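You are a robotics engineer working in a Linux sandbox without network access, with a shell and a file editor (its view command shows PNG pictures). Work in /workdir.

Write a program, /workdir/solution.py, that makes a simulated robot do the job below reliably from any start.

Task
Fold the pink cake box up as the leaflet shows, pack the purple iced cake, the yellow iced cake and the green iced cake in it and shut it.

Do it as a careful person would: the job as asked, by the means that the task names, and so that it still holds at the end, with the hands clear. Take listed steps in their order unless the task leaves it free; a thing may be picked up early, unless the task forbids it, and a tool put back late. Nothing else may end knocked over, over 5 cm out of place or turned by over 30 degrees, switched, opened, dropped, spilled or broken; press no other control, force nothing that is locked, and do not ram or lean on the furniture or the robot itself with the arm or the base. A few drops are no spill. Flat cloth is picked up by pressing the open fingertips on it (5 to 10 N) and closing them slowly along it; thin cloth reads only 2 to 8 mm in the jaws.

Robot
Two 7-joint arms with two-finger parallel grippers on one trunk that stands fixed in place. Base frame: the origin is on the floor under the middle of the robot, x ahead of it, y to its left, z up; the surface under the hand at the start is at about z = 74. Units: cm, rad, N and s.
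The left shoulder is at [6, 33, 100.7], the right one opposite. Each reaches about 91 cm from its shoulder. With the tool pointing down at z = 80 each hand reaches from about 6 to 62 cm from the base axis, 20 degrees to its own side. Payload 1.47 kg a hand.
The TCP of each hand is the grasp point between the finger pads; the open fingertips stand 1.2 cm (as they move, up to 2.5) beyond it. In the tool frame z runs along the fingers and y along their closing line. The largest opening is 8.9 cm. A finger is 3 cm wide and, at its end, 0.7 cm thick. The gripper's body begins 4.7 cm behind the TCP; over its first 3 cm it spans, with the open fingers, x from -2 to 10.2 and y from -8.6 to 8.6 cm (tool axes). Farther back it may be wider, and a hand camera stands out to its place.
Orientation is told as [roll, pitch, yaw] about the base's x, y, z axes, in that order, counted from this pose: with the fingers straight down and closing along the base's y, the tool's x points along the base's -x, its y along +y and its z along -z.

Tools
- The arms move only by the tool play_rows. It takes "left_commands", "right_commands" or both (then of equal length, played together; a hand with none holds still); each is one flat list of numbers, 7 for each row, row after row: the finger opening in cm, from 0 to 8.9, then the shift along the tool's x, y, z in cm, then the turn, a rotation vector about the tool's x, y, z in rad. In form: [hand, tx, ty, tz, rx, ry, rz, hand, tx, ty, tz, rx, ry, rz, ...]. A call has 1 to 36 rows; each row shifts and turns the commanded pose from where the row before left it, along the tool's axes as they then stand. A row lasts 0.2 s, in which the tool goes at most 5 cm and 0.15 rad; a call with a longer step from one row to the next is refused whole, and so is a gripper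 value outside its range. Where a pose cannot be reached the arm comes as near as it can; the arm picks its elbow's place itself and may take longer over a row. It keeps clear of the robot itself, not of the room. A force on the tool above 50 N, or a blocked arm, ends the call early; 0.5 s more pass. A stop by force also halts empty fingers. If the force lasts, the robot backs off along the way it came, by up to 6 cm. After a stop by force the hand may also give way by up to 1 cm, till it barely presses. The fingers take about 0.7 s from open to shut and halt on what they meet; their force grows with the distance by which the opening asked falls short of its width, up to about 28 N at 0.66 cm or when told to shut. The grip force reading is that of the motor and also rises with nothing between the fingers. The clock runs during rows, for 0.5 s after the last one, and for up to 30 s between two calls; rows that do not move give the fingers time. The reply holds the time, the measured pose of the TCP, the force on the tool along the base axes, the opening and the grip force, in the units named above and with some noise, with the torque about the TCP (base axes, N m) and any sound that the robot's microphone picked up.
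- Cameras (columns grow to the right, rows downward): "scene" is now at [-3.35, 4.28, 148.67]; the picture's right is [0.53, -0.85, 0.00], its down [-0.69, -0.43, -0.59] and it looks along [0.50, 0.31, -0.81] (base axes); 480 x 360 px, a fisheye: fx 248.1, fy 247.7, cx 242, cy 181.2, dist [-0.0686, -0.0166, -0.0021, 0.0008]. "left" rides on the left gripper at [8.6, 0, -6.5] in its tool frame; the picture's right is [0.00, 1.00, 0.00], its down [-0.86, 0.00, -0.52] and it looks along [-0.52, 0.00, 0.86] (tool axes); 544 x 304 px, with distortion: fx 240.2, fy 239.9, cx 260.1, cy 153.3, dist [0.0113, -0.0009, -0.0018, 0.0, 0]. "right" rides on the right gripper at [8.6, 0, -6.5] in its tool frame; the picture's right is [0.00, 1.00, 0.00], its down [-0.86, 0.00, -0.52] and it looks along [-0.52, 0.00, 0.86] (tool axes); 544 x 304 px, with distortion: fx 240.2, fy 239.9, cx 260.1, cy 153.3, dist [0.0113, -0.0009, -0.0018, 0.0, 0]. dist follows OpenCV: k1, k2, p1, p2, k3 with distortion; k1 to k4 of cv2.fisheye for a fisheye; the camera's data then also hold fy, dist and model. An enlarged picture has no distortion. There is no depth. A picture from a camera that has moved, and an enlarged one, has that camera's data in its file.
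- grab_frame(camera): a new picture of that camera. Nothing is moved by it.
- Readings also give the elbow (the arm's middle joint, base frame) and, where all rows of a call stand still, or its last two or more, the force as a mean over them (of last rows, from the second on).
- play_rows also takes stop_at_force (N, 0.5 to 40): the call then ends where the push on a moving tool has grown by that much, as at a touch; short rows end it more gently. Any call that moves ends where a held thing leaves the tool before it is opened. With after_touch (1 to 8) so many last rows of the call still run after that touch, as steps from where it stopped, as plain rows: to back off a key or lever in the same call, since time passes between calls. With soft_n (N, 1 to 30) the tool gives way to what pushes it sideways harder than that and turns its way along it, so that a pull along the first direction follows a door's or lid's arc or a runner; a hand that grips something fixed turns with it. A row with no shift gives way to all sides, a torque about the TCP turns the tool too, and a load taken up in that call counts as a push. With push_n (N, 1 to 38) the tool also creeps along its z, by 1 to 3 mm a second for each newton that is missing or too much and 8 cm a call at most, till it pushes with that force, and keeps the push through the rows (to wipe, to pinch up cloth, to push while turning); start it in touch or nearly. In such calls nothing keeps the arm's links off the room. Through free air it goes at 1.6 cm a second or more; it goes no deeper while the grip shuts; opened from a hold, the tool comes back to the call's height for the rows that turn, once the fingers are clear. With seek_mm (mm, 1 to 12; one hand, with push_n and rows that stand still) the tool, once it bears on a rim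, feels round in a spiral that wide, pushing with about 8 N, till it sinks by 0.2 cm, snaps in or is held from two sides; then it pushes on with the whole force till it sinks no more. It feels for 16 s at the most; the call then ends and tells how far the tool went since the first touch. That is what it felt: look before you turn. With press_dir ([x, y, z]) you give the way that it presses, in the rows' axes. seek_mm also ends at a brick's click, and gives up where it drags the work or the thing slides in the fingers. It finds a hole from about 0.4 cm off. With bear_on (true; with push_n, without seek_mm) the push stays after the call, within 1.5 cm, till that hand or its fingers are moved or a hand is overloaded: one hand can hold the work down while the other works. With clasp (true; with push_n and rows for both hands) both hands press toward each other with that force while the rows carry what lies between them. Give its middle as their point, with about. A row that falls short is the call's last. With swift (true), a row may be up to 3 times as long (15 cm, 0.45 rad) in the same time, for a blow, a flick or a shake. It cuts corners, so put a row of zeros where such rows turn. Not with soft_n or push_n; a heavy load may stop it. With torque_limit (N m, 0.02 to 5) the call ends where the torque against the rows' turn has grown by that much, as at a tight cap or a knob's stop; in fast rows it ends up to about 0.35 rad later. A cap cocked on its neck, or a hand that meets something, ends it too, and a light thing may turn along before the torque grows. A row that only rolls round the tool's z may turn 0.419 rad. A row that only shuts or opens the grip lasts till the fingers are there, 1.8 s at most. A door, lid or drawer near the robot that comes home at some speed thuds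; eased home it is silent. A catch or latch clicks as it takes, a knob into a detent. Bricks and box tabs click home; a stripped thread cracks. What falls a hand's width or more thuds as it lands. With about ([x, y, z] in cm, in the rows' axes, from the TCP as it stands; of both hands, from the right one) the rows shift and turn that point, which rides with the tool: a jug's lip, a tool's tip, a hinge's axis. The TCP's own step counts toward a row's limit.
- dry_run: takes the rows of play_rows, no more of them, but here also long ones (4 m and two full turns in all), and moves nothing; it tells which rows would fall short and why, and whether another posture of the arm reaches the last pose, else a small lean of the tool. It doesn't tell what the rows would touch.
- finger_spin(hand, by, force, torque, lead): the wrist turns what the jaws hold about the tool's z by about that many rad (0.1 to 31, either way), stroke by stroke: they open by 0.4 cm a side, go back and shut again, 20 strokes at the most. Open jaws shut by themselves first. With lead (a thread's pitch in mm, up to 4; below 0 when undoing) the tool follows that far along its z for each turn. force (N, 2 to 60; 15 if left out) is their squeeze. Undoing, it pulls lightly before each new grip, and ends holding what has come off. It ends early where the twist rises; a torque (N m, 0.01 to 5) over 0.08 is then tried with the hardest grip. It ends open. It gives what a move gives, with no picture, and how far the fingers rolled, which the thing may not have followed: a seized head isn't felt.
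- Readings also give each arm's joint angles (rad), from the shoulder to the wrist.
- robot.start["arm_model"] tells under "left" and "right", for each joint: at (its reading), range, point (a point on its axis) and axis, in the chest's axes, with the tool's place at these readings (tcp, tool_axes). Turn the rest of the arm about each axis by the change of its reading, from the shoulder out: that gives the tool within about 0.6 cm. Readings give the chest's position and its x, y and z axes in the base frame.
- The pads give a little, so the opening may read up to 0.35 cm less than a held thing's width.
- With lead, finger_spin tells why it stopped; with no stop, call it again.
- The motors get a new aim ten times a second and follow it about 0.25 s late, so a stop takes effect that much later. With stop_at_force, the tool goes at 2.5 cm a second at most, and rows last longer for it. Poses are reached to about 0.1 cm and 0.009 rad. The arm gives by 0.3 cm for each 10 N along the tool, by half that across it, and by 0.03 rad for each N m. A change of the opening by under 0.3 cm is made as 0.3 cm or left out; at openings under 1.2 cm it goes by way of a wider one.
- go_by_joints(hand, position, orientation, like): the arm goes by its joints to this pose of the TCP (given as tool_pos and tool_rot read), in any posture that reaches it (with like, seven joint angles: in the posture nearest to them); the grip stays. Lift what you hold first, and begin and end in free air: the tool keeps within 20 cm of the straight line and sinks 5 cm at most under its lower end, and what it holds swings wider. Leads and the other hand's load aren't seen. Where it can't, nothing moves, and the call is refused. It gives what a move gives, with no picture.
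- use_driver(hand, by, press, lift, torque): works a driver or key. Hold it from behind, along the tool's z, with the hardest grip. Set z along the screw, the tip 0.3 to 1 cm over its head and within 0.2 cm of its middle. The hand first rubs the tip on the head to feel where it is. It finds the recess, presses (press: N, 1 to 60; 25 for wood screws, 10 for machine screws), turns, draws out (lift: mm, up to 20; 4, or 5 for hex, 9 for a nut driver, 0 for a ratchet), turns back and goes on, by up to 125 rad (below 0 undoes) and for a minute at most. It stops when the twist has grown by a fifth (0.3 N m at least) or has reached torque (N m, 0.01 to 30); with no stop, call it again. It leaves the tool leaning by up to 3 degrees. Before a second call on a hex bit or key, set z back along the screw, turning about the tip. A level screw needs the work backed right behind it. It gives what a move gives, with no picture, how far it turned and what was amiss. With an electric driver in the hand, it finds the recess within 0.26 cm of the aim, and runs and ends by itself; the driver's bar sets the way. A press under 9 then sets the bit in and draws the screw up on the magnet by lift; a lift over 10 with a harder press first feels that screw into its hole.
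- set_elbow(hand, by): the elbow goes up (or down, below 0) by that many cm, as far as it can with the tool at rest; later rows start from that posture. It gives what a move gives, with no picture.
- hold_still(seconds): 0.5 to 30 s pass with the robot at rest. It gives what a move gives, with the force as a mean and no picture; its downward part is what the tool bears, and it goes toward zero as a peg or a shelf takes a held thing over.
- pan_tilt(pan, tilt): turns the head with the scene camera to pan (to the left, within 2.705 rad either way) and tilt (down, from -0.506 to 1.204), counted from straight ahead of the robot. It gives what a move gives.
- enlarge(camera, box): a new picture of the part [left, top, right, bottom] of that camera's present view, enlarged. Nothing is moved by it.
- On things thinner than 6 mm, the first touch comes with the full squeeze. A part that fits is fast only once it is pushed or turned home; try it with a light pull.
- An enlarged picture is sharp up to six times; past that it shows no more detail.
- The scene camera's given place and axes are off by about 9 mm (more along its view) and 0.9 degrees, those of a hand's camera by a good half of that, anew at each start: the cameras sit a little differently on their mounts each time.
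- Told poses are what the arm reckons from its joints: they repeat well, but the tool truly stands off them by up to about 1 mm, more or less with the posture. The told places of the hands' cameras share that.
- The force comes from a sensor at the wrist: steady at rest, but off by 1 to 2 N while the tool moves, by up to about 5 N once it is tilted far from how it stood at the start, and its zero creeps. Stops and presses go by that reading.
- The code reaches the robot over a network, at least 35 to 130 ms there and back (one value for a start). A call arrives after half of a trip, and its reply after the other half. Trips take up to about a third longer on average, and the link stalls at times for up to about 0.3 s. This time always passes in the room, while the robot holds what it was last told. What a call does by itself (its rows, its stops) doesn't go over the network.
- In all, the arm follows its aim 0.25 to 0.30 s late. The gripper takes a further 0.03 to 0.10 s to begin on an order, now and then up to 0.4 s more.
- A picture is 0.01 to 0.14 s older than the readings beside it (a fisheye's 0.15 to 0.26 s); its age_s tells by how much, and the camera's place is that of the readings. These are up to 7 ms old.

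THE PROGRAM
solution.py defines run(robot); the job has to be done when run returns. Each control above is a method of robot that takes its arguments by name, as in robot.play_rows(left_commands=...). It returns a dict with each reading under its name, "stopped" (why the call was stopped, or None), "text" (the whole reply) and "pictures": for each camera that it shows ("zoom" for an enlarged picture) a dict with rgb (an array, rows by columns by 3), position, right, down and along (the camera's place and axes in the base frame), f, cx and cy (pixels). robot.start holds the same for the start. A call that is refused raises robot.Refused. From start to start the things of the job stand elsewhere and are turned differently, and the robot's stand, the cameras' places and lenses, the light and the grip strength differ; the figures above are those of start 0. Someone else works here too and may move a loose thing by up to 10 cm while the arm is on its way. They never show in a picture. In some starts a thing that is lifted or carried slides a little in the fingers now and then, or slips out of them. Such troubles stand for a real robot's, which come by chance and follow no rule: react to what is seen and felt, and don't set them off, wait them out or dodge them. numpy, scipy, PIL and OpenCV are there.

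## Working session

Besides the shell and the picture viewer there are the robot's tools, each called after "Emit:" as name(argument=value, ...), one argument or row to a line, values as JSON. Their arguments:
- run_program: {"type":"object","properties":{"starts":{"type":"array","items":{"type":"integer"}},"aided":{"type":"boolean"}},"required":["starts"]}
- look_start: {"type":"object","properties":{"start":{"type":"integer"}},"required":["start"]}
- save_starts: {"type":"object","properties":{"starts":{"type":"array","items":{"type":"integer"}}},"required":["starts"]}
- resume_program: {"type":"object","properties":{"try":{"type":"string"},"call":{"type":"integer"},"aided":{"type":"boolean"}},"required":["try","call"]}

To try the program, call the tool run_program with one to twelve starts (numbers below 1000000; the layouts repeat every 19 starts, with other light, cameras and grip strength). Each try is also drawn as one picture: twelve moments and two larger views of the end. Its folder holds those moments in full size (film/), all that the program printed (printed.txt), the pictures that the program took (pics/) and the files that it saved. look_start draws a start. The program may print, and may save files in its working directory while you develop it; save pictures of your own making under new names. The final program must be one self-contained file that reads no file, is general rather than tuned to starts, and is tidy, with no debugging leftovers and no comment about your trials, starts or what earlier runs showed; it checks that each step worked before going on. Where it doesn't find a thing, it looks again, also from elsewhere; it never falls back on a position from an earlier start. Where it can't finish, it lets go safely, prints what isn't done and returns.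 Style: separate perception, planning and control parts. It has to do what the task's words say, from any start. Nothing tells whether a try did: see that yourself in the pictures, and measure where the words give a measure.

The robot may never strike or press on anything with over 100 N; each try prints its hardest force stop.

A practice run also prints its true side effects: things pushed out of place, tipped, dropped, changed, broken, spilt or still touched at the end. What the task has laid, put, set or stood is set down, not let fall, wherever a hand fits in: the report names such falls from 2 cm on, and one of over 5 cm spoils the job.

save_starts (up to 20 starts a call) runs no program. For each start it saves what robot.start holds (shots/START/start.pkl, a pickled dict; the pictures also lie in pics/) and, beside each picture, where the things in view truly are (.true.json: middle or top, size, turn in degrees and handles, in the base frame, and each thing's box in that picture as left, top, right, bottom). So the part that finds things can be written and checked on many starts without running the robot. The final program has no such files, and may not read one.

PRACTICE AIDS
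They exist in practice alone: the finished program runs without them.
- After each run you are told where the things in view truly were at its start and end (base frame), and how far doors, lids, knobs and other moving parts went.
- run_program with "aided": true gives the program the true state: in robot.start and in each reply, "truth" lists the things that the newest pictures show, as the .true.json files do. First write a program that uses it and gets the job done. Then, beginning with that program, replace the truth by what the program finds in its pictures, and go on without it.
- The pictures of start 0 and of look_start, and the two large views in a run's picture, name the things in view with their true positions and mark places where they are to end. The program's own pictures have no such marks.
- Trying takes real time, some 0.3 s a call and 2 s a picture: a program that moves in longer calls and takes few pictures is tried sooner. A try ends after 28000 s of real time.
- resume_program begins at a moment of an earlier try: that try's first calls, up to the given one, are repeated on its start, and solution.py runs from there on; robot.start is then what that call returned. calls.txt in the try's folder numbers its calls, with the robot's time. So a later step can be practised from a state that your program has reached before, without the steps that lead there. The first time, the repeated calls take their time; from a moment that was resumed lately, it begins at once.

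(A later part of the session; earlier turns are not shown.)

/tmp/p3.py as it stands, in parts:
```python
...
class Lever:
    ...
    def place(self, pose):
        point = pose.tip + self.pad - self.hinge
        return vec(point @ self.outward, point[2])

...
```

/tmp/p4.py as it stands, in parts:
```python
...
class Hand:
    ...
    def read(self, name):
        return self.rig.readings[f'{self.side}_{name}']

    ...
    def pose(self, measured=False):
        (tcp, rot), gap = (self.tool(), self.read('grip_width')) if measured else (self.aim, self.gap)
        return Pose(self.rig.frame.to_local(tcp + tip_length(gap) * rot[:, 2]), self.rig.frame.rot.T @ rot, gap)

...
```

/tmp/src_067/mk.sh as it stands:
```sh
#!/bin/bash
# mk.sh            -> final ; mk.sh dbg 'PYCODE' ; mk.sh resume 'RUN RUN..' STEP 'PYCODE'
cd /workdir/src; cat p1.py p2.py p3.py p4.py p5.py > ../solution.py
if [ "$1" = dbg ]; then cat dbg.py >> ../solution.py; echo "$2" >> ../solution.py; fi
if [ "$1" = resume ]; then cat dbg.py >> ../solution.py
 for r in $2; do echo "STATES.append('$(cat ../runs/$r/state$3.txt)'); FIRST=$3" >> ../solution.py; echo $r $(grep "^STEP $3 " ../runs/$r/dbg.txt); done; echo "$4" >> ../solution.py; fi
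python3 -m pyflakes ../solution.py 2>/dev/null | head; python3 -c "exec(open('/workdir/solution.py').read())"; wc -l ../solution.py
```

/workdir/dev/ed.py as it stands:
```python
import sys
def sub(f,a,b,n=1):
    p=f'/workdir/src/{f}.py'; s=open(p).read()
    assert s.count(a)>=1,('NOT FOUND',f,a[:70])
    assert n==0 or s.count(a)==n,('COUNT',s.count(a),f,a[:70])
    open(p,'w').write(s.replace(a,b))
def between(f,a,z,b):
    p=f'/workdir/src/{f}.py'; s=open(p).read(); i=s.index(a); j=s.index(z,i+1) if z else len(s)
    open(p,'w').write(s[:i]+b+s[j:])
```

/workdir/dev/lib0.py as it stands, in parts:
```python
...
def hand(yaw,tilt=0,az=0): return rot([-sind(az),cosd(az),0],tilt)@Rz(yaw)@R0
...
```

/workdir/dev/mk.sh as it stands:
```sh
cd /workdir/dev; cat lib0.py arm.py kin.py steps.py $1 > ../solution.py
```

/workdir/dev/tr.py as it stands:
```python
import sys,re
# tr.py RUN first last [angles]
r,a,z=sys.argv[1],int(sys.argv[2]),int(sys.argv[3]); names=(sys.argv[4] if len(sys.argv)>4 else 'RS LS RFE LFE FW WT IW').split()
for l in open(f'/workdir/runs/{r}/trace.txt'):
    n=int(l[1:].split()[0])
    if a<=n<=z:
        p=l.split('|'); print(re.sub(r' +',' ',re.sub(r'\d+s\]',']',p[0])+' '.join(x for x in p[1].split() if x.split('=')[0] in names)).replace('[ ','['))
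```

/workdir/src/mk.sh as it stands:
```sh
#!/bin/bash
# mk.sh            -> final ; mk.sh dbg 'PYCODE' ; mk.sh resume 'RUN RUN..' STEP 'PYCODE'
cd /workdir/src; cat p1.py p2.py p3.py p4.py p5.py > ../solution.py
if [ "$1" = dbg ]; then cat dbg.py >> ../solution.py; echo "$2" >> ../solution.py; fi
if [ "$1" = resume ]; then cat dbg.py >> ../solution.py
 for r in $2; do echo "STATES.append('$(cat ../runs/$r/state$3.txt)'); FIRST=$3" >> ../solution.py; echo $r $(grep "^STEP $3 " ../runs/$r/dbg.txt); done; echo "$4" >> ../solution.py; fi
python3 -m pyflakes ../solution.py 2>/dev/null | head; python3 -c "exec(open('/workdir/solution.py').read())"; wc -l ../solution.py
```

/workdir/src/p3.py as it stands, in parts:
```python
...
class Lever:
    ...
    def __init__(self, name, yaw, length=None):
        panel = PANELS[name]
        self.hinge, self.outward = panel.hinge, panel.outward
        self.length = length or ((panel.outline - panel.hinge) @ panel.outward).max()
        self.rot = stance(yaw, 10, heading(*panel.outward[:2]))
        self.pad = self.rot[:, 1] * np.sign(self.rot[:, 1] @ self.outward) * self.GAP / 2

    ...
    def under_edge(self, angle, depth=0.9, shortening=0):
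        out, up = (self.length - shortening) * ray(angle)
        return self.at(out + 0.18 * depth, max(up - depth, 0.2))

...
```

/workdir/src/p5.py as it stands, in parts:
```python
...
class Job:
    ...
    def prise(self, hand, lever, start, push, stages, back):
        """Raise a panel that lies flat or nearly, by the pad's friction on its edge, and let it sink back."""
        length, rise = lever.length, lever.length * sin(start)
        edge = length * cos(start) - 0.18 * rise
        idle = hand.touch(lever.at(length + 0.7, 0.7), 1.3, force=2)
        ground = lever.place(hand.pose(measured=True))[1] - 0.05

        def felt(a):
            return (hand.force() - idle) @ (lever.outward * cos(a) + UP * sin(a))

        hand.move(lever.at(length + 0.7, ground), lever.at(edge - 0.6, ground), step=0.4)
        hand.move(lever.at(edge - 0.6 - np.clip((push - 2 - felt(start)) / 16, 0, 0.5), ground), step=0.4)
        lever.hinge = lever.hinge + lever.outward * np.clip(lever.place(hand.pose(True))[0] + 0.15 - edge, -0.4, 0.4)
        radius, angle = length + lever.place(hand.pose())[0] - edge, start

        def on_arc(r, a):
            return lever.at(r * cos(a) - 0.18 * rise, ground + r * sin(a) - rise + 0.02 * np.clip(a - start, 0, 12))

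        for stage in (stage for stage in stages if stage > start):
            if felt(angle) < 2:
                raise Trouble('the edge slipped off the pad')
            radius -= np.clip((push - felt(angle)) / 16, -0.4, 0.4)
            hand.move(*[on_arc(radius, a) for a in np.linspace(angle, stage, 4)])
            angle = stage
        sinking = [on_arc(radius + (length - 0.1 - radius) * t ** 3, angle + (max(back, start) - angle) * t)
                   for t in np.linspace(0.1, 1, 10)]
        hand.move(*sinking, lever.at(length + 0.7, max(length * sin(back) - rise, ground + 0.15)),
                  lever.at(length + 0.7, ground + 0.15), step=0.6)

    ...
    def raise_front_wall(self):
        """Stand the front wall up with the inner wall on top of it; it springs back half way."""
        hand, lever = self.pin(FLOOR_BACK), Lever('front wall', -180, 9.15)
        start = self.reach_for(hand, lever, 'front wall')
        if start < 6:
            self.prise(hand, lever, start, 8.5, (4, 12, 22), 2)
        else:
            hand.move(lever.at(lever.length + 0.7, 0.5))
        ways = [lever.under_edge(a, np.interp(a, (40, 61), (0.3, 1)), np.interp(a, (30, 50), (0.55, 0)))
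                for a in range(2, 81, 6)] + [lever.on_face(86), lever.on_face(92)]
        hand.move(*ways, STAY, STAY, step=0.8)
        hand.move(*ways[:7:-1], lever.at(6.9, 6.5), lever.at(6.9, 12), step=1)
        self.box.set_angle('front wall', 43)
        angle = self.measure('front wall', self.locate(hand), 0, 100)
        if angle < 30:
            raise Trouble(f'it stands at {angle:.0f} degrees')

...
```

```bash
cd /workdir && python3 dev/tr.py 069_start55 360 372 'FW WT IW'; python3 dev/tr.py 070_start57 343 357 'FW WT IW'; for r in 068_start59 068_start73; do a=$(grep "^STEP 8 " runs/$r/dbg.txt | sed 's/.*\[\([0-9]*\) .*/\1/'); echo == $r; python3 dev/tr.py $r $a $((a+20)) 'FW WT IW'; done
```

```text
[360 ] r 3 [0.04 -5.56 2.79] d [0.04 0.01 0.35] g 2.75 6.8 F [-2.54 -2.56 7.5 ] FW=90 WT=99 IW=35
[361 ] r 11 [-0.01 -5.82 1.51] d [-0.01 0.16 -0.19] g 2.08 12.3 F [3.3 4.18 -5.2 ] FW=88 WT=97 IW=60
[362 ] r 7 [-0.12 -5.96 1.75] d [-0.12 0.38 -0.35] g 2.0 19.3 F [2.74 6.97 -7.4 ] FW=88 WT=94 IW=66
[363 ] r 6 [-0.2 -6.06 1.9 ] d [-0.2 0.27 -0.4 ] g 1.88 16.8 F [2.55 6.46 -7.6 ] FW=88 WT=88 IW=74
[364 ] r 6 [-0.18 -6.1 2. ] d [-0.18 0.24 -0.5 ] g 1.75 13.9 F [2.27 5.75 -8. ] FW=88 WT=85 IW=79
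[365 ] r 6 [-0.21 -6.27 2.24] d [-0.21 0.07 -0.46] g 1.4 21.8 F [1.71 3.74 -7.1 ] FW=89 WT=73 IW=98
[366 ] r 8 [0. -5.53 2.48] d [0. -0.15 0.08] g 2.88 2.3 F [0.98 -3.48 3.2 ] FW=91 WT=71 IW=66
[367 ] r 11 [0.01 -6.14 1.4 ] d [0.01 -0.15 -0.3 ] g 1.75 3.8 F [2.14 -1.65 -3.1 ] FW=89 WT=79 IW=87
[368 ] r 7 [-0.07 -6.49 1.65] d [-0.07 -0.15 -0.45] g 0.95 20.9 F [4.28 0.7 -7.5 ] FW=90 WT=71 IW=109
[369 ] r 8 [0.01 -6.47 1.27] d [0.01 -0.13 -0.83] g 0.95 21.8 F [-10.36 -10.35 26. ] FW=90 WT=80 IW=100
[370 ] r 3 [0.01 -6.48 1.27] d [0. -0.01 -1.06] g 0.95 20.9 F [-0.88 -5.02 6.5 ] FW=90 WT=80 IW=100
[371 ] r 12 [-0.04 -5.19 9.76] d [-0.04 0.09 -1.24] g 2.95 0.1 F [-0.4 -0.21 0.4 ] FW=89 WT=80 IW=99
[343 ] r 11 [0.27 -5.73 1.75] d [0.27 0.25 0.05] g 2.2 5.4 F [1.89 0.31 -0.8 ] FW=90 WT=99 IW=55
[344 ] r 5 [0.24 -5.9 1.76] d [0.24 0.09 0.06] g 2.0 14.6 F [4.23 1.34 -0.2 ] FW=89 WT=98 IW=59
[345 ] r 7 [0.05 -6.05 1.79] d [0.05 0.29 -0.31] g 1.92 26.6 F [5.64 6.53 -7.2 ] FW=88 WT=95 IW=64
[346 ] r 6 [0.04 -6.09 1.93] d [0.04 0.24 -0.37] g 1.84 24.3 F [4.81 5.28 -7.5 ] FW=88 WT=91 IW=70
[347 ] r 6 [0.02 -6.13 2.06] d [0.02 0.2 -0.44] g 1.76 21.8 F [3.94 4.73 -8.1 ] FW=88 WT=87 IW=75
[348 ] r 6 [0. -6.14 2.2 ] d [0. 0.2 -0.5] g 1.68 19.8 F [4.74 4.77 -9.1 ] FW=88 WT=84 IW=81
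[349 ] r 8 [0.08 -5.51 2.43] d [0.08 -0.13 0.03] g 2.92 2.3 F [1.15 -2.64 1.4 ] FW=91 WT=78 IW=59
[350 ] r 11 [0.18 -5.68 1.51] d [0.18 0.31 -0.19] g 2.68 1.2 F [0.67 -1.16 -0.7 ] FW=89 WT=86 IW=64
[351 ] r 8 [0.18 -6.08 1.52] d [0.18 -0.09 -0.18] g 1.88 12.0 F [4.21 -1.77 -4.4 ] FW=89 WT=86 IW=76
[352 ] r 7 [0.13 -6.3 1.81] d [0.13 0.04 -0.29] g 1.4 22.7 F [5.05 0.99 -7.3 ] FW=89 WT=73 IW=98
[353 ] r 6 [0.11 -6.5 1.79] d [0.11 -0.17 -0.51] g 0.96 27.8 F [6. 0.14 -9.9 ] FW=90 WT=70 IW=110
[354 ] r 8 [0.1 -6.44 1.6 ] d [0.1 -0.11 -0.7 ] g 0.96 27.9 F [-10.36 -15.31 28.3 ] FW=90 WT=72 IW=108
[355 ] r 8 [0.15 -6.43 1.51] d [0.05 0.02 -0.15] g 0.96 27.8 F [-13.67 -16.89 36.3 ] FW=90 WT=80 IW=100
[356 ] r 3 [0.17 -6.43 1.51] d [0.01 -0.01 -1.06] g 0.96 27.8 F [-4.35 -9.96 18.8 ] FW=90 WT=80 IW=100
[357 ] r 12 [-0.21 -5.17 9.06] d [-0.21 0.12 -1.94] g 3.04 0.0 F [0.2 0.01 -0.6 ] FW=89 WT=81 IW=98
== 068_start59
[349 ] r 2 [-5.55 -8.74 9.81] d [0.05 0.08 0.05] g 2.99 0.1 F [-0.41 0.29 0.5 ] 
[354 ] r 21 [0.07 -15.08 0.97] d [0.07 -0.05 0.01] g 2.99 0.1 F [-0.41 0.39 0.5 ] 
[355 ] r 7 [0.05 -15.09 0.39] d [0.05 -0.06 0.73] g 2.99 0.1 F [-0.31 0.29 0.6 ] 
[356 ] r 5 [-0. -14.05 0.36] d [-0. -0.32 0.02] g 3.08 2.5 F [-0.82 -5.33 3.7 ] 
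[357 ] r 1 [-0. -14.02 0.36] d [-0. -0.35 0.02] g 3.13 3.5 F [-0.87 -6.83 4.2 ] 
[358 ] r 4 [0.01 -13.99 0.83] d [0.01 -0.41 -0.19] g 3.13 3.1 F [1.02 -6.37 0.5 ] FW=2 WT=1 IW=1
[359 ] r 4 [-0.02 -13.77 2.2 ] d [-0.02 -0.47 -0.14] g 3.13 4.0 F [-0.36 -7.02 1.1 ] FW=6 WT=6 IW=5
[360 ] r 4 [-0.01 -13.23 3.57] d [-0.01 -0.42 -0.16] g 3.13 3.5 F [-0.68 -6.63 1.5 ] FW=11 WT=10 IW=9
[361 ] r 13 [0.05 -14.83 0.43] d [0.05 0.04 -0.06] g 2.99 0.1 F [-0.51 0.18 0.6 ] IW=1
[362 ] r 32 [-0.05 -4.85 8.6 ] d [-0.05 0.04 -0.04] g 2.99 0.0 F [-0.4 0.09 0.6 ] FW=1 IW=-1
[363 ] r 16 [-0. -11.91 12.21] d [-0. 0.01 -0.05] g 2.99 0.1 F [-0.31 0.19 0.5 ] FW=1 IW=-1
[367 ] l 7 [-0.02 2.36 2.72] d [-0.73 0.26 -1.76] g 0.0 22.7 F [0.1 0.1 -0.5] FW=1 IW=-1
[368 ] l 3 [-0.07 5.4 11.67] d [-0.06 -0.05 0.02] g 0.0 22.8 F [0.31 -0.29 -0.5 ] FW=1 IW=-1
== 068_start73
[368 ] r 2 [-5.57 -8.84 9.81] d [0.05 -0.05 0.05] g 2.99 0.1 F [0.2 -0.09 0.3 ] 
[373 ] r 21 [0. -14.95 1. ] d [0. 0.07 0.04] g 2.99 0.1 F [0.4 0.02 0.4 ] 
[374 ] r 7 [0.04 -14.97 0.32] d [0.04 0.05 0.66] g 2.99 0.0 F [0.4 -0.08 0.7 ] 
[375 ] r 5 [-0.02 -14.14 0.3 ] d [-0.02 -0.41 0.03] g 3.13 3.5 F [-1.99 -7.19 5.6 ] 
[376 ] r 1 [-0.02 -14.13 0.3 ] d [-0.02 -0.4 0.03] g 3.13 3.3 F [-2.2 -7. 5.6] 
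[377 ] r 4 [-0.01 -14.09 0.62] d [-0.01 -0.48 -0.32] g 3.13 3.9 F [0.12 -7.4 0.3 ] FW=1 WT=1 IW=1
[378 ] r 4 [-0.02 -13.88 2.03] d [-0.02 -0.51 -0.23] g 3.13 4.1 F [-0.19 -7.11 1. ] FW=6 WT=5 IW=5
[379 ] r 4 [-0.03 -13.33 3.51] d [-0.03 -0.47 -0.12] g 3.13 3.6 F [-0.08 -7.41 1.5 ] FW=11 WT=11 IW=10
[380 ] r 13 [0.01 -14.95 0.45] d [0.01 0.02 0.03] g 2.99 0.0 F [0.2 0.01 0.3 ] FW=1 WT=1 IW=1
[381 ] r 32 [-0.09 -4.98 8.58] d [-0.09 0.01 -0.07] g 2.99 0.1 F [0.21 -0.19 0.3 ] FW=1
[382 ] r 16 [-0.01 -12.06 12.23] d [-0.01 -0.03 -0.03] g 2.99 0.1 F [0.2 0.11 0.3 ] FW=1
[386 ] l 7 [-0.07 2.44 3.07] d [-0.74 -0.05 -1.41] g 0.0 22.3 F [0.37 0.72 -0.7 ] FW=1
[387 ] l 3 [-0.05 5.43 11.99] d [0.02 -0.08 -0.02] g 0.0 22.5 F [0.68 0.53 -0.6 ] FW=1
```

```bash
cd /workdir && for d in runs/068_* runs/067_*; do r=$(basename $d); a=$(grep "^STEP 8 " $d/dbg.txt | sed 's/.*\[\([0-9]*\) .*/\1/'); z=$(grep "^STEP 9 " $d/dbg.txt | sed 's/.*\[\([0-9]*\) .*/\1/'); echo "== $r"; python3 dev/tr.py $r $a $z 'FW WT IW' | grep -B1 -A1 "r 13 " | sed 's/ g [^F]*F/ F/' | cut -c1-120; done | awk '/^==/{printf "\n%s",$2; next}{n=split($0,p,"]"); printf " | %s %s", (NR>0? substr(p[2],index(p[2],"[")):""), p[n]}'; echo; grep -h "edge slipped" -B12 runs/068_start59/dbg.txt runs/068_start66/dbg.txt | grep "STEP\|slipped"
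```

```text
068_start32 | [0.05 -13.28 3.5   FW=11 WT=10 IW=9 | [-0. -14.86 0.36  WT=1 IW=1 | [0.02 -4.96 8.63  FW=76 WT=25 IW=8
068_start46 | [0.02 -13.32 3.65  FW=11 WT=11 IW=10 | [-0.02 -15.02 0.48  WT=1 IW=1 | [0.02 -5.05 8.62  FW=74 WT=27 IW=9
068_start55 | [0.05 -13.31 3.52  FW=11 WT=11 IW=10 | [0.01 -14.9 0.42  WT=1 IW=1 | [0.02 -4.99 8.65  FW=79 WT=19 IW=7
068_start57 | [0.09 -13.38 3.52  FW=11 WT=10 IW=9 | [0.02 -14.87 0.4   WT=1 IW=1 | [0.01 -4.97 8.62  FW=77 WT=23 IW=8
068_start58 | [0.05 -13.22 3.52  FW=11 WT=11 IW=10 | [0. -14.88 0.46  FW=1 WT=1 IW=1 | [0. -4.83 8.58  FW=81 WT=17 IW=6
068_start59 | [-0.01 -13.23 3.57  FW=11 WT=10 IW=9 | [0.05 -14.83 0.43  IW=1 | [-0.05 -4.85 8.6   FW=1 IW=-1 |  -- | [-0.01 -13.19 3.66  FW=12 WT=11 IW=10 | [-0.02 -14.88 0.52  FW=1 WT=1 IW=1 | [-0.02 -4.89 8.63  FW=86 WT=7 IW=6
068_start60 | [0.09 -13.45 3.69  FW=11 WT=11 IW=10 | [0.02 -14.99 0.54  WT=1 IW=1 | [0.02 -5.07 8.62  FW=86 WT=7 IW=6
068_start61 | [0.05 -13.24 3.61  FW=12 WT=10 IW=9 | [0.05 -14.86 0.45  WT=1 IW=1 | [0.05 -4.94 8.61  FW=72 WT=29 IW=9
068_start62 | [0.08 -13.35 3.46  FW=11 WT=10 IW=9 | [0.04 -15.03 0.35  FW=1 WT=1 IW=1 | [0.05 -5.04 8.61  FW=85 WT=7 IW=6
068_start63 | [0.02 -13.3 3.57  FW=11 WT=10 IW=9 | [-0.03 -14.9 0.44  WT=1 IW=1 | [-0.04 -4.93 8.55  FW=85 WT=8 IW=6
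068_start66 | [0.06 -13.25 3.57  FW=10 WT=11 IW=10 | [0.01 -14.95 0.54  FW=1 WT=1 IW=1 | [-0.05 -4.94 8.59  FW=85 WT=7 IW=6
068_start73 | [-0.03 -13.33 3.51  FW=11 WT=11 IW=10 | [0.01 -14.95 0.45  FW=1 WT=1 IW=1 | [-0.09 -4.98 8.58  FW=1 |  -- | [0.07 -13.33 3.47  FW=11 WT=11 IW=10 | [-0.02 -14.9 0.42  FW=1 WT=1 IW=1 | [-0. -4.91 8.63  FW=86 WT=7 IW=6
067_start45 | [0.07 -13.32 3.53  FW=11 WT=10 IW=10 | [0.08 -14.96 0.44  FW=1 WT=1 IW=1 | [0.06 -4.98 8.65  FW=83 WT=13 IW=6
067_start46 | [-0. -13.32 3.57  FW=11 WT=11 IW=10 | [-0.06 -15.03 0.46  FW=1 WT=1 IW=1 | [0.04 -5. 8.63  FW=1 |  -- | [0.08 -13.36 3.58  FW=12 WT=10 IW=9 | [0.04 -15.07 0.44  FW=1 WT=1 IW=1 | [0.03 -5.13 8.62  FW=85 WT=7 IW=6
067_start48 | [-0. -13.2 3.46  FW=11 WT=10 IW=10 | [-0.02 -14.93 0.37  FW=1 WT=1 IW=1 | [0.02 -4.94 8.64  FW=85 WT=7 IW=6
067_start49 | [0.1 -13.32 3.5   FW=11 WT=11 IW=10 | [0.05 -14.96 0.5   FW=1 WT=1 IW=1 | [0.02 -5.05 8.62  FW=79 WT=18 IW=6
067_start50 | [0.1 -13.35 3.58  FW=11 WT=10 IW=9 | [0.03 -14.96 0.48  WT=1 IW=1 | [0.09 -5.02 8.67  FW=70 WT=32 IW=10
067_start51 | [-0.03 -13.24 3.53  FW=12 WT=10 IW=9 | [-0.02 -14.88 0.44  FW=1 WT=1 IW=1 | [-0.02 -4.87 8.6   FW=86 WT=7 IW=6
067_start52 | [0.01 -13.27 3.55  FW=11 WT=10 IW=9 | [0.05 -14.88 0.45  FW=1 WT=1 IW=1 | [-0.01 -4.92 8.63  FW=76 WT=24 IW=7
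067_start53 | [0.11 -13.47 3.69  FW=11 WT=11 IW=10 | [0.01 -15.02 0.57  WT=1 IW=1 | [0.03 -5.09 8.65  FW=71 WT=32 IW=10
067_start55 | [0.1 -13.35 3.49  FW=12 WT=10 IW=9 | [0.07 -15.02 0.45  FW=1 WT=1 IW=1 | [0.01 -5.07 8.62  FW=82 WT=13 IW=6
067_start56 | [0.06 -13.4 3.53  FW=11 WT=10 IW=10 | [-0.02 -15.01 0.46  FW=1 WT=1 IW=1 | [0.05 -5.09 8.68  FW=78 WT=21 IW=7
STEP 3 [220 343s] fold the far side real 400 cpu 23
Could not fold the far side: the edge slipped off the pad
STEP 2 [205 290s] fold the near side real 344 cpu 21
Could not fold the near side: the edge slipped off the pad
```

```bash
cd /workdir && cat > /tmp/e4.py <<'EOF'
exec(open('/workdir/dev/ed.py').read())
sub('p5',"self.prise(hand, lever, start, 8.5, (4, 12, 22), 2)","self.prise(hand, lever, start, 8.5, (4, 12, 21, 29), 3)")
EOF
python3 /tmp/e4.py; src/mk.sh resume '068_start59 068_start73' 8 'TRIES=2; LAST=10'; python3 dev/tr.py 068_start59 228 252 'RS RFE RBE';  python3 dev/tr.py 068_start66 210 226 'LS LFE LBE'
```

```text
068_start59 STEP 8 [348 590s] raise the front wall real 664 cpu 30
068_start73 STEP 8 [367 595s] raise the front wall real 646 cpu 30
1862 ../solution.py
[232 ] r 1 [-0.99 0.03 12.07] d [0.01 0.03 0.07] g 0.0 21.4 F [-0.13 0.8 0.4 ] 
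[233 ] r 24 [-0.97 -0.01 1.44] d [0.03 -0.01 -0.06] g 0.0 21.0 F [-0.12 0.6 0.5 ] 
[234 ] r 8 [-1.03 0.03 0.69] d [-0.03 0.03 0.69] g 0.0 21.0 F [-0.32 0.59 1. ] 
[235 ] r 4 [-1. 0.06 0.69] d [0.02 0.03 -0. ] g 0.0 20.7 F [-4.24 -1.85 13.1 ] 
[236 ] r 5 [-1. 0.06 0.69] d [0.3 0.37 0.01] g 0.0 20.9 F [-3.95 -1.44 30.5 ] 
[237 ] r 4 [-1.01 0.06 0.7 ] d [-0.08 0.12 0. ] g 0.0 20.4 F [-3.9 0.07 30.2 ] 
[238 ] l 2 [-3.94 30.32 18.09] d [-0.01 -0.03 0.09] g 2.99 0.1 F [-0.29 -0.31 -0.1 ] 
[243 ] l 21 [12.23 -0.01 1. ] d [0.06 -0.01 0.04] g 2.99 0.1 F [-0.3 -0.11 -0.2 ] 
[244 ] l 7 [12.2 0.02 0.39] d [0.03 0.02 0.73] g 2.99 0.1 F [-0.3 -0.01 0. ] 
[245 ] l 5 [11.26 -0. 0.47] d [0.39 -0. 0.13] g 3.13 3.4 F [6.43 -0.77 -0.7 ] RS=2
[246 ] l 1 [11.24 0. 0.51] d [0.51 0. 0.17] g 3.13 4.1 F [7.55 -1.33 -0.6 ] RS=2
[247 ] l 4 [11.16 -0.01 1. ] d [0.64 -0.01 0.18] g 3.15 4.9 F [9.67 -1.86 -1.4 ] RS=9
[248 ] l 4 [10.37 -0.06 1.51] d [0.04 -0.06 0. ] g 2.99 0.2 F [-0.29 -0.21 -0.3 ] 
[249 ] l 7 [10.39 -0.02 5.5 ] d [0.06 -0.02 -0.01] g 2.99 0.1 F [-0.39 -0.21 -0.2 ] 
[250 ] l 3 [11.29 -0.09 15.35] d [0.03 -0.06 -0.07] g 2.99 0.1 F [-0.2 -0.01 -0.1 ] 
[251 ] r 7 [-0.92 0.04 2.85] d [-0.13 -0.47 -1.85] g 0.0 21.1 F [-0.12 0.7 0.3 ] 
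[252 ] r 3 [-2.71 -3.06 11.39] d [-0.02 -0.03 0.01] g 0.0 20.5 F [-0.21 0.29 0.3 ] 
[214 ] l 1 [2.1 -0. 12.01] d [0.1 -0. 0.01] g 0.0 18.2 F [0. 0. -2.] 
[215 ] l 23 [2.16 0.11 1.45] d [0.16 0.11 -0.05] g 0.0 18.4 F [0.09 0.2 -1.9 ] 
[216 ] l 8 [2.17 0.07 1.13] d [0.17 0.07 1.13] g 0.0 18.8 F [0.29 0.21 -0.6 ] 
[217 ] l 4 [2.23 0.07 0.94] d [0.06 -0.01 -0.19] g 0.0 18.8 F [-5.02 3.02 12.2 ] 
[218 ] l 7 [2.22 0.07 0.86] d [0.98 -0.37 -0.08] g 0.0 18.8 F [2.52 -0.61 31.3 ] 
[219 ] l 4 [2.22 0.07 0.86] d [0.16 0.05 -0. ] g 0.0 18.5 F [3.52 -0.57 30.8 ] 
[220 ] r 3 [-1.83 -27.57 18.09] d [-0.07 -0. 0.09] g 2.96 0.1 F [-0.52 0.48 -0.1 ] 
[225 ] r 21 [-12.17 -0.03 1.03] d [0. -0.03 0.07] g 2.96 0.0 F [-0.81 0.17 0. ] 
[226 ] r 7 [-12.19 -0.02 0.41] d [-0.02 -0.02 0.75] g 2.96 0.1 F [-0.61 0.28 0. ] 
```

Emit:
resume_program(
  try="runs/068_start59",
  call=348,
  aided=true,
)

```text
start 59: the program ran to its end; ended at 687 s after 54 calls; force stops 0; side effects: none; picture: runs/071_start59/film.png
truly, at the start (base frame, cm): pink cake box middle [42.5, 16.7, 74.1], turned -82.0 degrees; purple iced cake middle [38.0, 40.0, 75.2], turned -63.0 degrees; pink cake box inside top [42.6, 16.7, 74.3], turned -82.0 degrees; yellow iced cake middle [56.6, 38.7, 75.2], turned -8.0 degrees; green iced cake middle [40.4, -4.1, 75.2], turned 41.0 degrees; pink cake box right side middle [43.9, 6.0, 74.1], turned to 0.0 degrees (shut 90.0, open 0.0); pink cake box right back ear middle [52.6, 7.2, 74.1], turned to 0.0 degrees (shut 90.0, open 0.0); pink cake box right front ear middle [34.9, 4.8, 74.1], turned to -0.0 degrees (shut 90.0, open 0.0); pink cake box back wall middle [51.2, 17.9, 74.1], turned to -0.0 degrees (shut 90.0, open 0.0); pink cake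 box right lid wing middle [61.0, 9.3, 74.1], turned to 0.0 degrees (shut 90.0, open 0.0); pink cake box front wall middle [33.7, 15.6, 74.1], turned to -0.0 degrees (shut 90.0, open 0.0); pink cake box wall top middle [31.2, 15.2, 74.1], turned to -0.0 degrees (shut 90.0, open 0.0); pink cake box lid middle [59.4, 19.0, 74.1], turned to -0.0 degrees (shut 90.0, open 0.0); pink cake box left front ear middle [32.1, 26.2, 74.1], turned to -0.0 degrees (shut 90.0, open 0.0); pink cake box inner wall middle [28.8, 14.9, 74.1], turned to -0.0 degrees (shut 90.0, open 0.0); pink cake box left side middle [41.0, 27.4, 74.1], turned to 0.0 degrees (shut 90.0, open 0.0)
truly, at the end (base frame, cm): pink cake box middle [47.2, 2.5, 74.1], turned -2.0 degrees; purple iced cake middle [38.0, 40.0, 75.2], turned -63.0 degrees; pink cake box inside top [47.3, 2.6, 74.3], turned -2.0 degrees; yellow iced cake middle [56.6, 38.7, 75.2], turned -8.0 degrees; green iced cake middle [38.0, -19.7, 75.2], turned 41.0 degrees; pink cake box right back ear middle [53.9, 8.8, 76.5], turned to 85.4 degrees (shut 90.0, open 0.0); pink cake box left back ear middle [41.2, 9.3, 76.4], turned to 83.8 degrees (shut 90.0, open 0.0); pink cake box back wall middle [47.6, 11.3, 74.2], turned to 0.0 degrees (shut 90.0, open 0.0); pink cake box inner wall middle [46.8, -11.3, 74.2], turned to 0.3 degrees (shut 90.0, open 0.0); pink cake box wall top middle [46.8, -8.8, 74.2], turned to 0.1 degrees (shut 90.0, open 0.0); pink cake box right front ear middle [53.1, -4.2, 76.5], turned to 86.7 degrees (shut 90.0, open 0.0); pink cake box front wall middle [46.9, -6.4, 74.2], turned to 0.5 degrees (shut 90.0, open 0.0); pink cake box left front ear middle [41.0, -3.8, 76.4], turned to 87.2 degrees (shut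 90.0, open 0.0); pink cake box right side middle [56.1, 2.2, 76.3], turned to 85.7 degrees (shut 90.0, open 0.0); pink cake box left side middle [38.5, 2.8, 76.3], turned to 87.8 degrees (shut 90.0, open 0.0); pink cake box lid middle [47.8, 19.6, 74.2], turned to -0.1 degrees (shut 90.0, open 0.0)
truly, parts that move: pink cake box right side turns from 90 (shut) to 0 (open) degrees: 0 at the start, -0.5 to 157.6 on the way, 85.7 at the end; pink cake box right back ear turns from 90 (shut) to 0 (open) degrees: 0 at the start, -68.6 to 145.6 on the way, 85.4 at the end; pink cake box right front ear turns from 90 (shut) to 0 (open) degrees: -0 at the start, -68.7 to 146.5 on the way, 86.7 at the end; pink cake box back wall turns from 90 (shut) to 0 (open) degrees: -0 at the start, -0 to 0.2 on the way, 0 at the end; pink cake box right lid wing turns from 90 (shut) to 0 (open) degrees: 0 at the start, 0 to 0.3 on the way, 0.2 at the end; pink cake box front wall turns from 90 (shut) to 0 (open) degrees: -0 at the start, -0 to 14.4 on the way, 0.5 at the end; pink cake box wall top turns from 90 (shut) to 0 (open) degrees: -0 at the start, -0.6 to 13.7 on the way, 0.1 at the end; pink cake box lid turns from 90 (shut) to 0 (open) degrees: -0 at the start, -0.2 to -0 on the way, -0.1 at the end
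Could not raise the front wall: it stands at 0 degrees
Could not raise the front wall: it stands at 0 degrees
Not done: raise the front wall, roll the inner wall over the ears
END [402 687s] real 95
```

Emit:
resume_program(
  try="runs/068_start73",
  call=367,
  aided=true,
)

```text
start 73: the program ran to its end; ended at 687 s after 46 calls; force stops 0; side effects: cake box is still touched; picture: runs/072_start73/film.png
truly, at the start (base frame, cm): pink cake box middle [40.8, 30.7, 74.1], turned -111.0 degrees; purple iced cake middle [30.6, 54.7, 75.2], turned 54.0 degrees; pink cake box inside top [41.0, 30.7, 74.3], turned -111.0 degrees; yellow iced cake middle [53.1, 48.9, 75.2], turned 127.0 degrees; green iced cake middle [38.4, 11.5, 75.2], turned 13.0 degrees; pink cake box right back ear middle [45.1, 17.5, 74.1], turned to 0.0 degrees (shut 90.0, open 0.0); pink cake box right lid wing middle [53.5, 15.3, 74.1], turned to 0.0 degrees (shut 90.0, open 0.0); pink cake box right side middle [36.9, 20.6, 74.1], turned to 0.0 degrees (shut 90.0, open 0.0); pink cake box back wall middle [49.0, 27.5, 74.1], turned to -0.0 degrees (shut 90.0, open 0.0); pink cake box lid middle [56.8, 24.5, 74.1], turned to -0.0 degrees (shut 90.0, open 0.0); pink cake box left front ear middle [36.3, 44.0, 74.1], turned to -0.0 degrees (shut 90.0, open 0.0); pink cake box lid flap middle [64.1, 21.7, 74.1], turned to 0.0 degrees (shut 90.0, open 0.0); pink cake box right front ear middle [28.5, 23.9, 74.1], turned to -0.0 degrees (shut 90.0, open 0.0); pink cake box left side middle [44.7, 40.8, 74.1], turned to 0.0 degrees (shut 90.0, open 0.0); napkin middle [53.0, -19.4, 75.9], its own corners [[51.6, -22.1, 74.0], [42.5, -17.7, 74.1], [51.8, -10.9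, 74.6], [65.9, -26.5, 74.1]], 24% lying open; pink cake box inner wall middle [28.0, 35.7, 74.1], turned to 0.0 degrees (shut 90.0, open 0.0)
truly, at the end (base frame, cm): pink cake box middle [43.9, 16.8, 74.1], turned -3.0 degrees; purple iced cake middle [30.6, 54.7, 75.2], turned 54.0 degrees; pink cake box inside top [43.9, 17.0, 74.3], turned -3.0 degrees; yellow iced cake middle [53.1, 51.7, 75.2], turned 128.0 degrees; green iced cake middle [35.1, -5.3, 75.2], turned 12.0 degrees; pink cake box back wall middle [44.3, 25.7, 74.2], turned to 0.4 degrees (shut 90.0, open 0.0); pink cake box right back ear middle [50.4, 23.0, 76.2], turned to 86.4 degrees (shut 90.0, open 0.0); pink cake box left back ear middle [38.1, 23.7, 76.2], turned to 84.5 degrees (shut 90.0, open 0.0); pink cake box wall top middle [43.6, 10.5, 78.5], turned to 80.0 degrees (shut 90.0, open 0.0); pink cake box right side middle [52.5, 16.4, 76.3], turned to 91.7 degrees (shut 90.0, open 0.0); pink cake box left side middle [35.3, 17.3, 76.3], turned to 91.7 degrees (shut 90.0, open 0.0); pink cake box inner wall middle [43.6, 10.9, 76.5], turned to 98.9 degrees (shut 90.0, open 0.0); pink cake box front wall middle [43.6, 10.2, 76.3], turned to 89.4 degrees (shut 90.0, open 0.0); pink cake box right front ear middle [49.5, 10.2, 76.2], turned to 89.6 degrees (shut 90.0, open 0.0); pink cake box left front ear middle [37.8, 10.8, 76.2], turned to 89.6 degrees (shut 90.0, open 0.0); pink cake box lid middle [44.7, 34.0, 74.2], turned to -0.2 degrees (shut 90.0, open 0.0)
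truly, parts that move: pink cake box right back ear turns from 90 (shut) to 0 (open) degrees: 0 at the start, -70 to 146.2 on the way, 86.4 at the end; pink cake box right lid wing turns from 90 (shut) to 0 (open) degrees: 0 at the start, 0 to 0.1 on the way, 0.1 at the end; pink cake box right side turns from 90 (shut) to 0 (open) degrees: 0 at the start, -0.2 to 158 on the way, 91.7 at the end; pink cake box back wall turns from 90 (shut) to 0 (open) degrees: -0 at the start, -0 to 0.4 on the way, 0.4 at the end; pink cake box lid turns from 90 (shut) to 0 (open) degrees: -0 at the start, -0.2 to -0 on the way, -0.2 at the end; pink cake box left front ear turns from 90 (shut) to 0 (open) degrees: -0 at the start, -70.5 to 146.8 on the way, 89.6 at the end; pink cake box lid flap turns from 90 (shut) to 0 (open) degrees: 0 at the start, 0 to 0 on the way, -0 at the end; pink cake box right front ear turns from 90 (shut) to 0 (open) degrees: -0 at the start, -70 to 148.5 on the way, 89.6 at the end
The box is folded, packed and shut.
END [413 687s] real 97
```

```bash
cd /workdir && python3 dev/tr.py 071_start59 355 392 'FW WT IW' | cut -c1-120 | head -12;  python3 dev/tr.py 072_start73 374 410 'FW WT IW' | cut -c1-120 | head -12; grep -h "crease\|heard\|Could" runs/07[12]*/dbg.txt
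```

```text
[355 ] r 7 [0.03 -15.06 0.39] d [0.03 -0.04 0.73] g 2.99 0.1 F [-0.51 0.28 0.4 ] 
[356 ] r 5 [-0.03 -14.04 0.36] d [-0.03 -0.31 0.02] g 3.08 2.9 F [-0.9 -5.84 3.8 ] 
[357 ] r 1 [-0.03 -14.03 0.36] d [-0.03 -0.34 0.02] g 3.08 3.4 F [-0.9 -5.74 4. ] 
[358 ] r 4 [-0.03 -13.96 0.87] d [-0.03 -0.45 -0.15] g 3.15 4.2 F [0.09 -8.1 0.6 ] FW=2 WT=2 IW=1
[359 ] r 4 [-0.05 -13.76 2.11] d [-0.05 -0.43 -0.23] g 3.13 3.5 F [-0.06 -6.81 0.9 ] FW=6 WT=5 IW=5
[360 ] r 4 [-0.01 -13.3 3.42] d [-0.01 -0.44 -0.16] g 3.13 3.5 F [-0.35 -7.12 1.7 ] FW=10 WT=10 IW=9
[361 ] r 4 [-0.03 -12.68 4.52] d [-0.03 -0.39 -0.08] g 3.13 3.5 F [-0.38 -6.32 1.6 ] FW=14 WT=14 IW=12
[362 ] r 13 [0.01 -14.85 0.43] d [0.01 0.03 -0.06] g 2.99 0.0 F [-0.51 0.18 0.6 ] FW=1 WT=-1 IW=-1
[363 ] r 32 [-0.02 -4.91 8.61] d [-0.02 -0.01 -0.04] g 2.99 0.2 F [-0.3 -0.11 0.7 ] FW=1 WT=-1 IW=-1
[364 ] r 16 [-0.03 -11.91 12.22] d [-0.03 0.02 -0.04] g 2.99 0.1 F [-0.21 0.29 0.5 ] WT=-1 IW=-1
[368 ] l 7 [0.07 2.36 2.78] d [-0.77 0.23 -1.7 ] g 0.0 22.8 F [0.4 0.11 0. ] FW=1 IW=-1
[369 ] l 3 [0.09 5.45 11.75] d [0.03 0.01 0.03] g 0.0 22.7 F [0.4 -0.09 -0.6 ] FW=1 IW=-1
[374 ] r 7 [-0. -14.99 0.35] d [-0. 0.04 0.69] g 2.99 0.0 F [0.3 0.01 0.5 ] 
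[375 ] r 5 [0.1 -14.12 0.35] d [0.1 -0.39 0.05] g 3.13 3.5 F [-1.79 -7.28 5.7 ] 
[376 ] r 1 [0.1 -14.12 0.34] d [0.1 -0.39 0.04] g 3.13 2.8 F [-1.6 -6.88 5.3 ] 
[377 ] r 4 [0.11 -14.1 0.64] d [0.11 -0.5 -0.33] g 3.13 3.5 F [-0.7 -7.04 0.3 ] FW=1 WT=1 IW=1
[378 ] r 4 [0.1 -13.87 2. ] d [0.1 -0.52 -0.28] g 3.13 3.5 F [-0.37 -7.52 0.9 ] FW=6 WT=6 IW=5
[379 ] r 4 [0.09 -13.41 3.31] d [0.09 -0.5 -0.22] g 3.13 4.3 F [-0.98 -7.45 1.5 ] FW=10 WT=10 IW=9
[380 ] r 4 [0.09 -12.84 4.36] d [0.09 -0.49 -0.19] g 3.13 3.1 F [-0.58 -7.33 2. ] FW=14 WT=14 IW=13
[381 ] r 13 [0.05 -14.94 0.39] d [0.05 0.03 -0.06] g 2.99 0.1 F [0.2 0.11 0.4 ] FW=1 WT=1 IW=1
[382 ] r 32 [0.04 -4.95 8.6 ] d [0.04 0.03 -0.04] g 3.04 0.5 F [0.77 -1.57 1. ] FW=86 WT=7 IW=6
[383 ] r 16 [0.1 -11.97 12.19] d [0.1 0.05 -0.07] g 2.99 0.1 F [0.29 0.21 0.5 ] FW=44 WT=1 IW=1
[387 ] r 2 [0.04 -11.87 12.21] d [0.06 0.12 -0.05] g 0.0 22.6 F [0.3 -0.09 0.4 ] FW=44 WT=1 IW=1
[389 ] r 2 [10.94 -2.94 4.02] d [0.04 0.06 0.07] g 0.0 22.6 F [0.21 -0.19 0.9 ] FW=44 WT=1 IW=1
    crease front wall 0.0 true 0.5
Could not raise the front wall: it stands at 0 degrees
    crease front wall 0.0 true 0.6
    crease front wall 0.0 true 0.5
Could not raise the front wall: it stands at 0 degrees
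    crease front wall 45.5 true 43.6
    [411 682s] heard: click, click
```

```bash
cd /workdir && cat > /tmp/e5.py <<'EOF'
exec(open('/workdir/dev/ed.py').read())
sub('p5',"self.prise(hand, lever, start, 8.5, (4, 12, 21, 29), 3)","self.prise(hand, lever, start, 8.5, (4, 12, 22), 6)")
EOF
python3 /tmp/e5.py; src/mk.sh resume '068_start59 068_start73' 8 'TRIES=1; LAST=9'
```

```text
068_start59 STEP 8 [348 590s] raise the front wall real 664 cpu 30
068_start73 STEP 8 [367 595s] raise the front wall real 646 cpu 30
1862 ../solution.py
```

Emit:
resume_program(
  try="runs/068_start59",
  call=348,
  aided=true,
)

```text
start 59: the program ran to its end; ended at 625 s after 18 calls; force stops 0; side effects: cake box is still touched; picture: runs/073_start59/film.png
truly, at the start (base frame, cm): pink cake box middle [42.5, 16.7, 74.1], turned -82.0 degrees; purple iced cake middle [38.0, 40.0, 75.2], turned -63.0 degrees; pink cake box inside top [42.6, 16.7, 74.3], turned -82.0 degrees; yellow iced cake middle [56.6, 38.7, 75.2], turned -8.0 degrees; green iced cake middle [40.4, -4.1, 75.2], turned 41.0 degrees; pink cake box right side middle [43.9, 6.0, 74.1], turned to 0.0 degrees (shut 90.0, open 0.0); pink cake box right back ear middle [52.6, 7.2, 74.1], turned to 0.0 degrees (shut 90.0, open 0.0); pink cake box right front ear middle [34.9, 4.8, 74.1], turned to -0.0 degrees (shut 90.0, open 0.0); pink cake box back wall middle [51.2, 17.9, 74.1], turned to -0.0 degrees (shut 90.0, open 0.0); pink cake box right lid wing middle [61.0, 9.3, 74.1], turned to 0.0 degrees (shut 90.0, open 0.0); pink cake box front wall middle [33.7, 15.6, 74.1], turned to -0.0 degrees (shut 90.0, open 0.0); pink cake box wall top middle [31.2, 15.2, 74.1], turned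 to -0.0 degrees (shut 90.0, open 0.0); pink cake box lid middle [59.4, 19.0, 74.1], turned to -0.0 degrees (shut 90.0, open 0.0); pink cake box left front ear middle [32.1, 26.2, 74.1], turned to -0.0 degrees (shut 90.0, open 0.0); pink cake box inner wall middle [28.8, 14.9, 74.1], turned to -0.0 degrees (shut 90.0, open 0.0); pink cake box left side middle [41.0, 27.4, 74.1], turned to 0.0 degrees (shut 90.0, open 0.0)
truly, at the end (base frame, cm): pink cake box middle [47.2, 2.4, 74.1], turned -2.0 degrees; purple iced cake middle [38.0, 40.0, 75.2], turned -63.0 degrees; pink cake box inside top [47.2, 2.6, 74.3], turned -2.0 degrees; yellow iced cake middle [56.6, 38.7, 75.2], turned -8.0 degrees; green iced cake middle [38.0, -19.7, 75.2], turned 41.0 degrees; pink cake box back wall middle [47.5, 11.3, 74.1], turned to 0.2 degrees (shut 90.0, open 0.0); pink cake box right back ear middle [53.8, 8.7, 76.5], turned to 85.5 degrees (shut 90.0, open 0.0); pink cake box left back ear middle [41.1, 9.2, 76.4], turned to 83.9 degrees (shut 90.0, open 0.0); pink cake box right side middle [56.0, 2.1, 76.3], turned to 85.7 degrees (shut 90.0, open 0.0); pink cake box inner wall middle [46.8, -9.4, 78.9], turned to 1.4 degrees (shut 90.0, open 0.0); pink cake box left side middle [38.5, 2.7, 76.3], turned to 87.8 degrees (shut 90.0, open 0.0); pink cake box wall top middle [46.9, -7.9, 77.0], turned to 12.1 degrees (shut 90.0, open 0.0); pink cake box right front ear middle [53.1, -4.2, 76.5], turned to 86.8 degrees (shut 90.0, open 0.0); pink cake box left front ear middle [41.0, -3.8, 76.4], turned to 87.3 degrees (shut 90.0, open 0.0); pink cake box front wall middle [46.9, -5.9, 75.5], turned to 37.4 degrees (shut 90.0, open 0.0); pink cake box lid middle [47.8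, 19.5, 74.2], turned to -0.1 degrees (shut 90.0, open 0.0)
truly, parts that move: pink cake box right side turns from 90 (shut) to 0 (open) degrees: 0 at the start, 0 to 85.7 on the way, 85.7 at the end; pink cake box right back ear turns from 90 (shut) to 0 (open) degrees: 0 at the start, 0 to 85.5 on the way, 85.5 at the end; pink cake box right front ear turns from 90 (shut) to 0 (open) degrees: -0 at the start, -0 to 87.8 on the way, 86.8 at the end; pink cake box back wall turns from 90 (shut) to 0 (open) degrees: -0 at the start, -0 to 0.2 on the way, 0.2 at the end; pink cake box right lid wing turns from 90 (shut) to 0 (open) degrees: 0 at the start, 0 to 0 on the way, 0 at the end; pink cake box front wall turns from 90 (shut) to 0 (open) degrees: -0 at the start, -0 to 77 on the way, 37.4 at the end; pink cake box wall top turns from 90 (shut) to 0 (open) degrees: -0 at the start, -0.1 to 22.8 on the way, 12.1 at the end; pink cake box lid turns from 90 (shut) to 0 (open) degrees: -0 at the start, -0.1 to -0 on the way, -0.1 at the end
The box is folded, packed and shut.
END [366 625s] real 41
```

```bash
cd /workdir && python3 dev/tr.py 073_start59 355 392 'FW WT IW' | cut -c1-120 | head -12; grep -h "crease\|heard\|Could" runs/073*/dbg.txt
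```

```text
[355 ] r 7 [0. -15.11 0.39] d [0. -0.09 0.73] g 2.99 0.1 F [-0.31 0.19 0.6 ] 
[356 ] r 5 [0.04 -14.04 0.36] d [0.04 -0.32 0.02] g 3.13 3.2 F [-0.37 -6.32 3.5 ] 
[357 ] r 1 [0.04 -14.03 0.36] d [0.04 -0.31 0.02] g 3.13 3.2 F [-0.68 -6.23 3.6 ] 
[358 ] r 4 [0.04 -13.96 0.83] d [0.04 -0.38 -0.18] g 3.13 3.6 F [1.06 -7.37 0.6 ] FW=2 WT=1 IW=1
[359 ] r 4 [0. -13.77 2.14] d [0. -0.39 -0.21] g 3.13 3.5 F [-0.56 -6.82 1.1 ] FW=6 WT=6 IW=5
[360 ] r 4 [0. -13.21 3.58] d [0. -0.35 -0.16] g 3.13 3.6 F [-0.55 -7.12 1.6 ] FW=11 WT=11 IW=10
[361 ] r 14 [0.05 -14.82 0.43] d [0.05 0.06 -0.06] g 2.99 0.1 F [-0.41 0.19 0.5 ] WT=1 IW=1
[362 ] r 32 [0.06 -4.88 8.66] d [0.06 0.02 0.02] g 3.04 0.9 F [0.65 -1.48 1. ] FW=77 WT=23 IW=7
[363 ] r 16 [0.02 -11.9 12.2 ] d [0.02 0.04 -0.06] g 2.99 0.1 F [-0.41 0.19 0.5 ] FW=37 WT=12 IW=1
    crease front wall 45.0 true 37.4
```

```bash
cd /workdir && cat > /tmp/e6.py <<'EOF'
exec(open('/workdir/dev/ed.py').read())
sub('p5',"self.prise(hand, lever, start, 8.5, (4, 12, 22), 6)","self.prise(hand, lever, start, 8.5, (4, 12, 22), 5)")
sub('p5',"        ground = lever.place(hand.pose(measured=True))[1] - 0.05\n","        ground = lever.ground = lever.place(hand.pose(measured=True))[1] - 0.05\n")
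sub('p3',"        self.hinge, self.outward = panel.hinge, panel.outward\n","        self.hinge, self.outward, self.ground = panel.hinge, panel.outward, 0.2\n")
sub('p3',"max(up - depth, 0.2))","max(up - depth, self.ground))")
EOF
python3 /tmp/e6.py; src/mk.sh resume '068_start59 068_start73 067_start46' 8 'TRIES=1; LAST=9'
```

```text
068_start59 STEP 8 [348 590s] raise the front wall real 664 cpu 30
068_start73 STEP 8 [367 595s] raise the front wall real 646 cpu 30
067_start46 STEP 8 [298 523s] raise the front wall real 598 cpu 56
1863 ../solution.py
```

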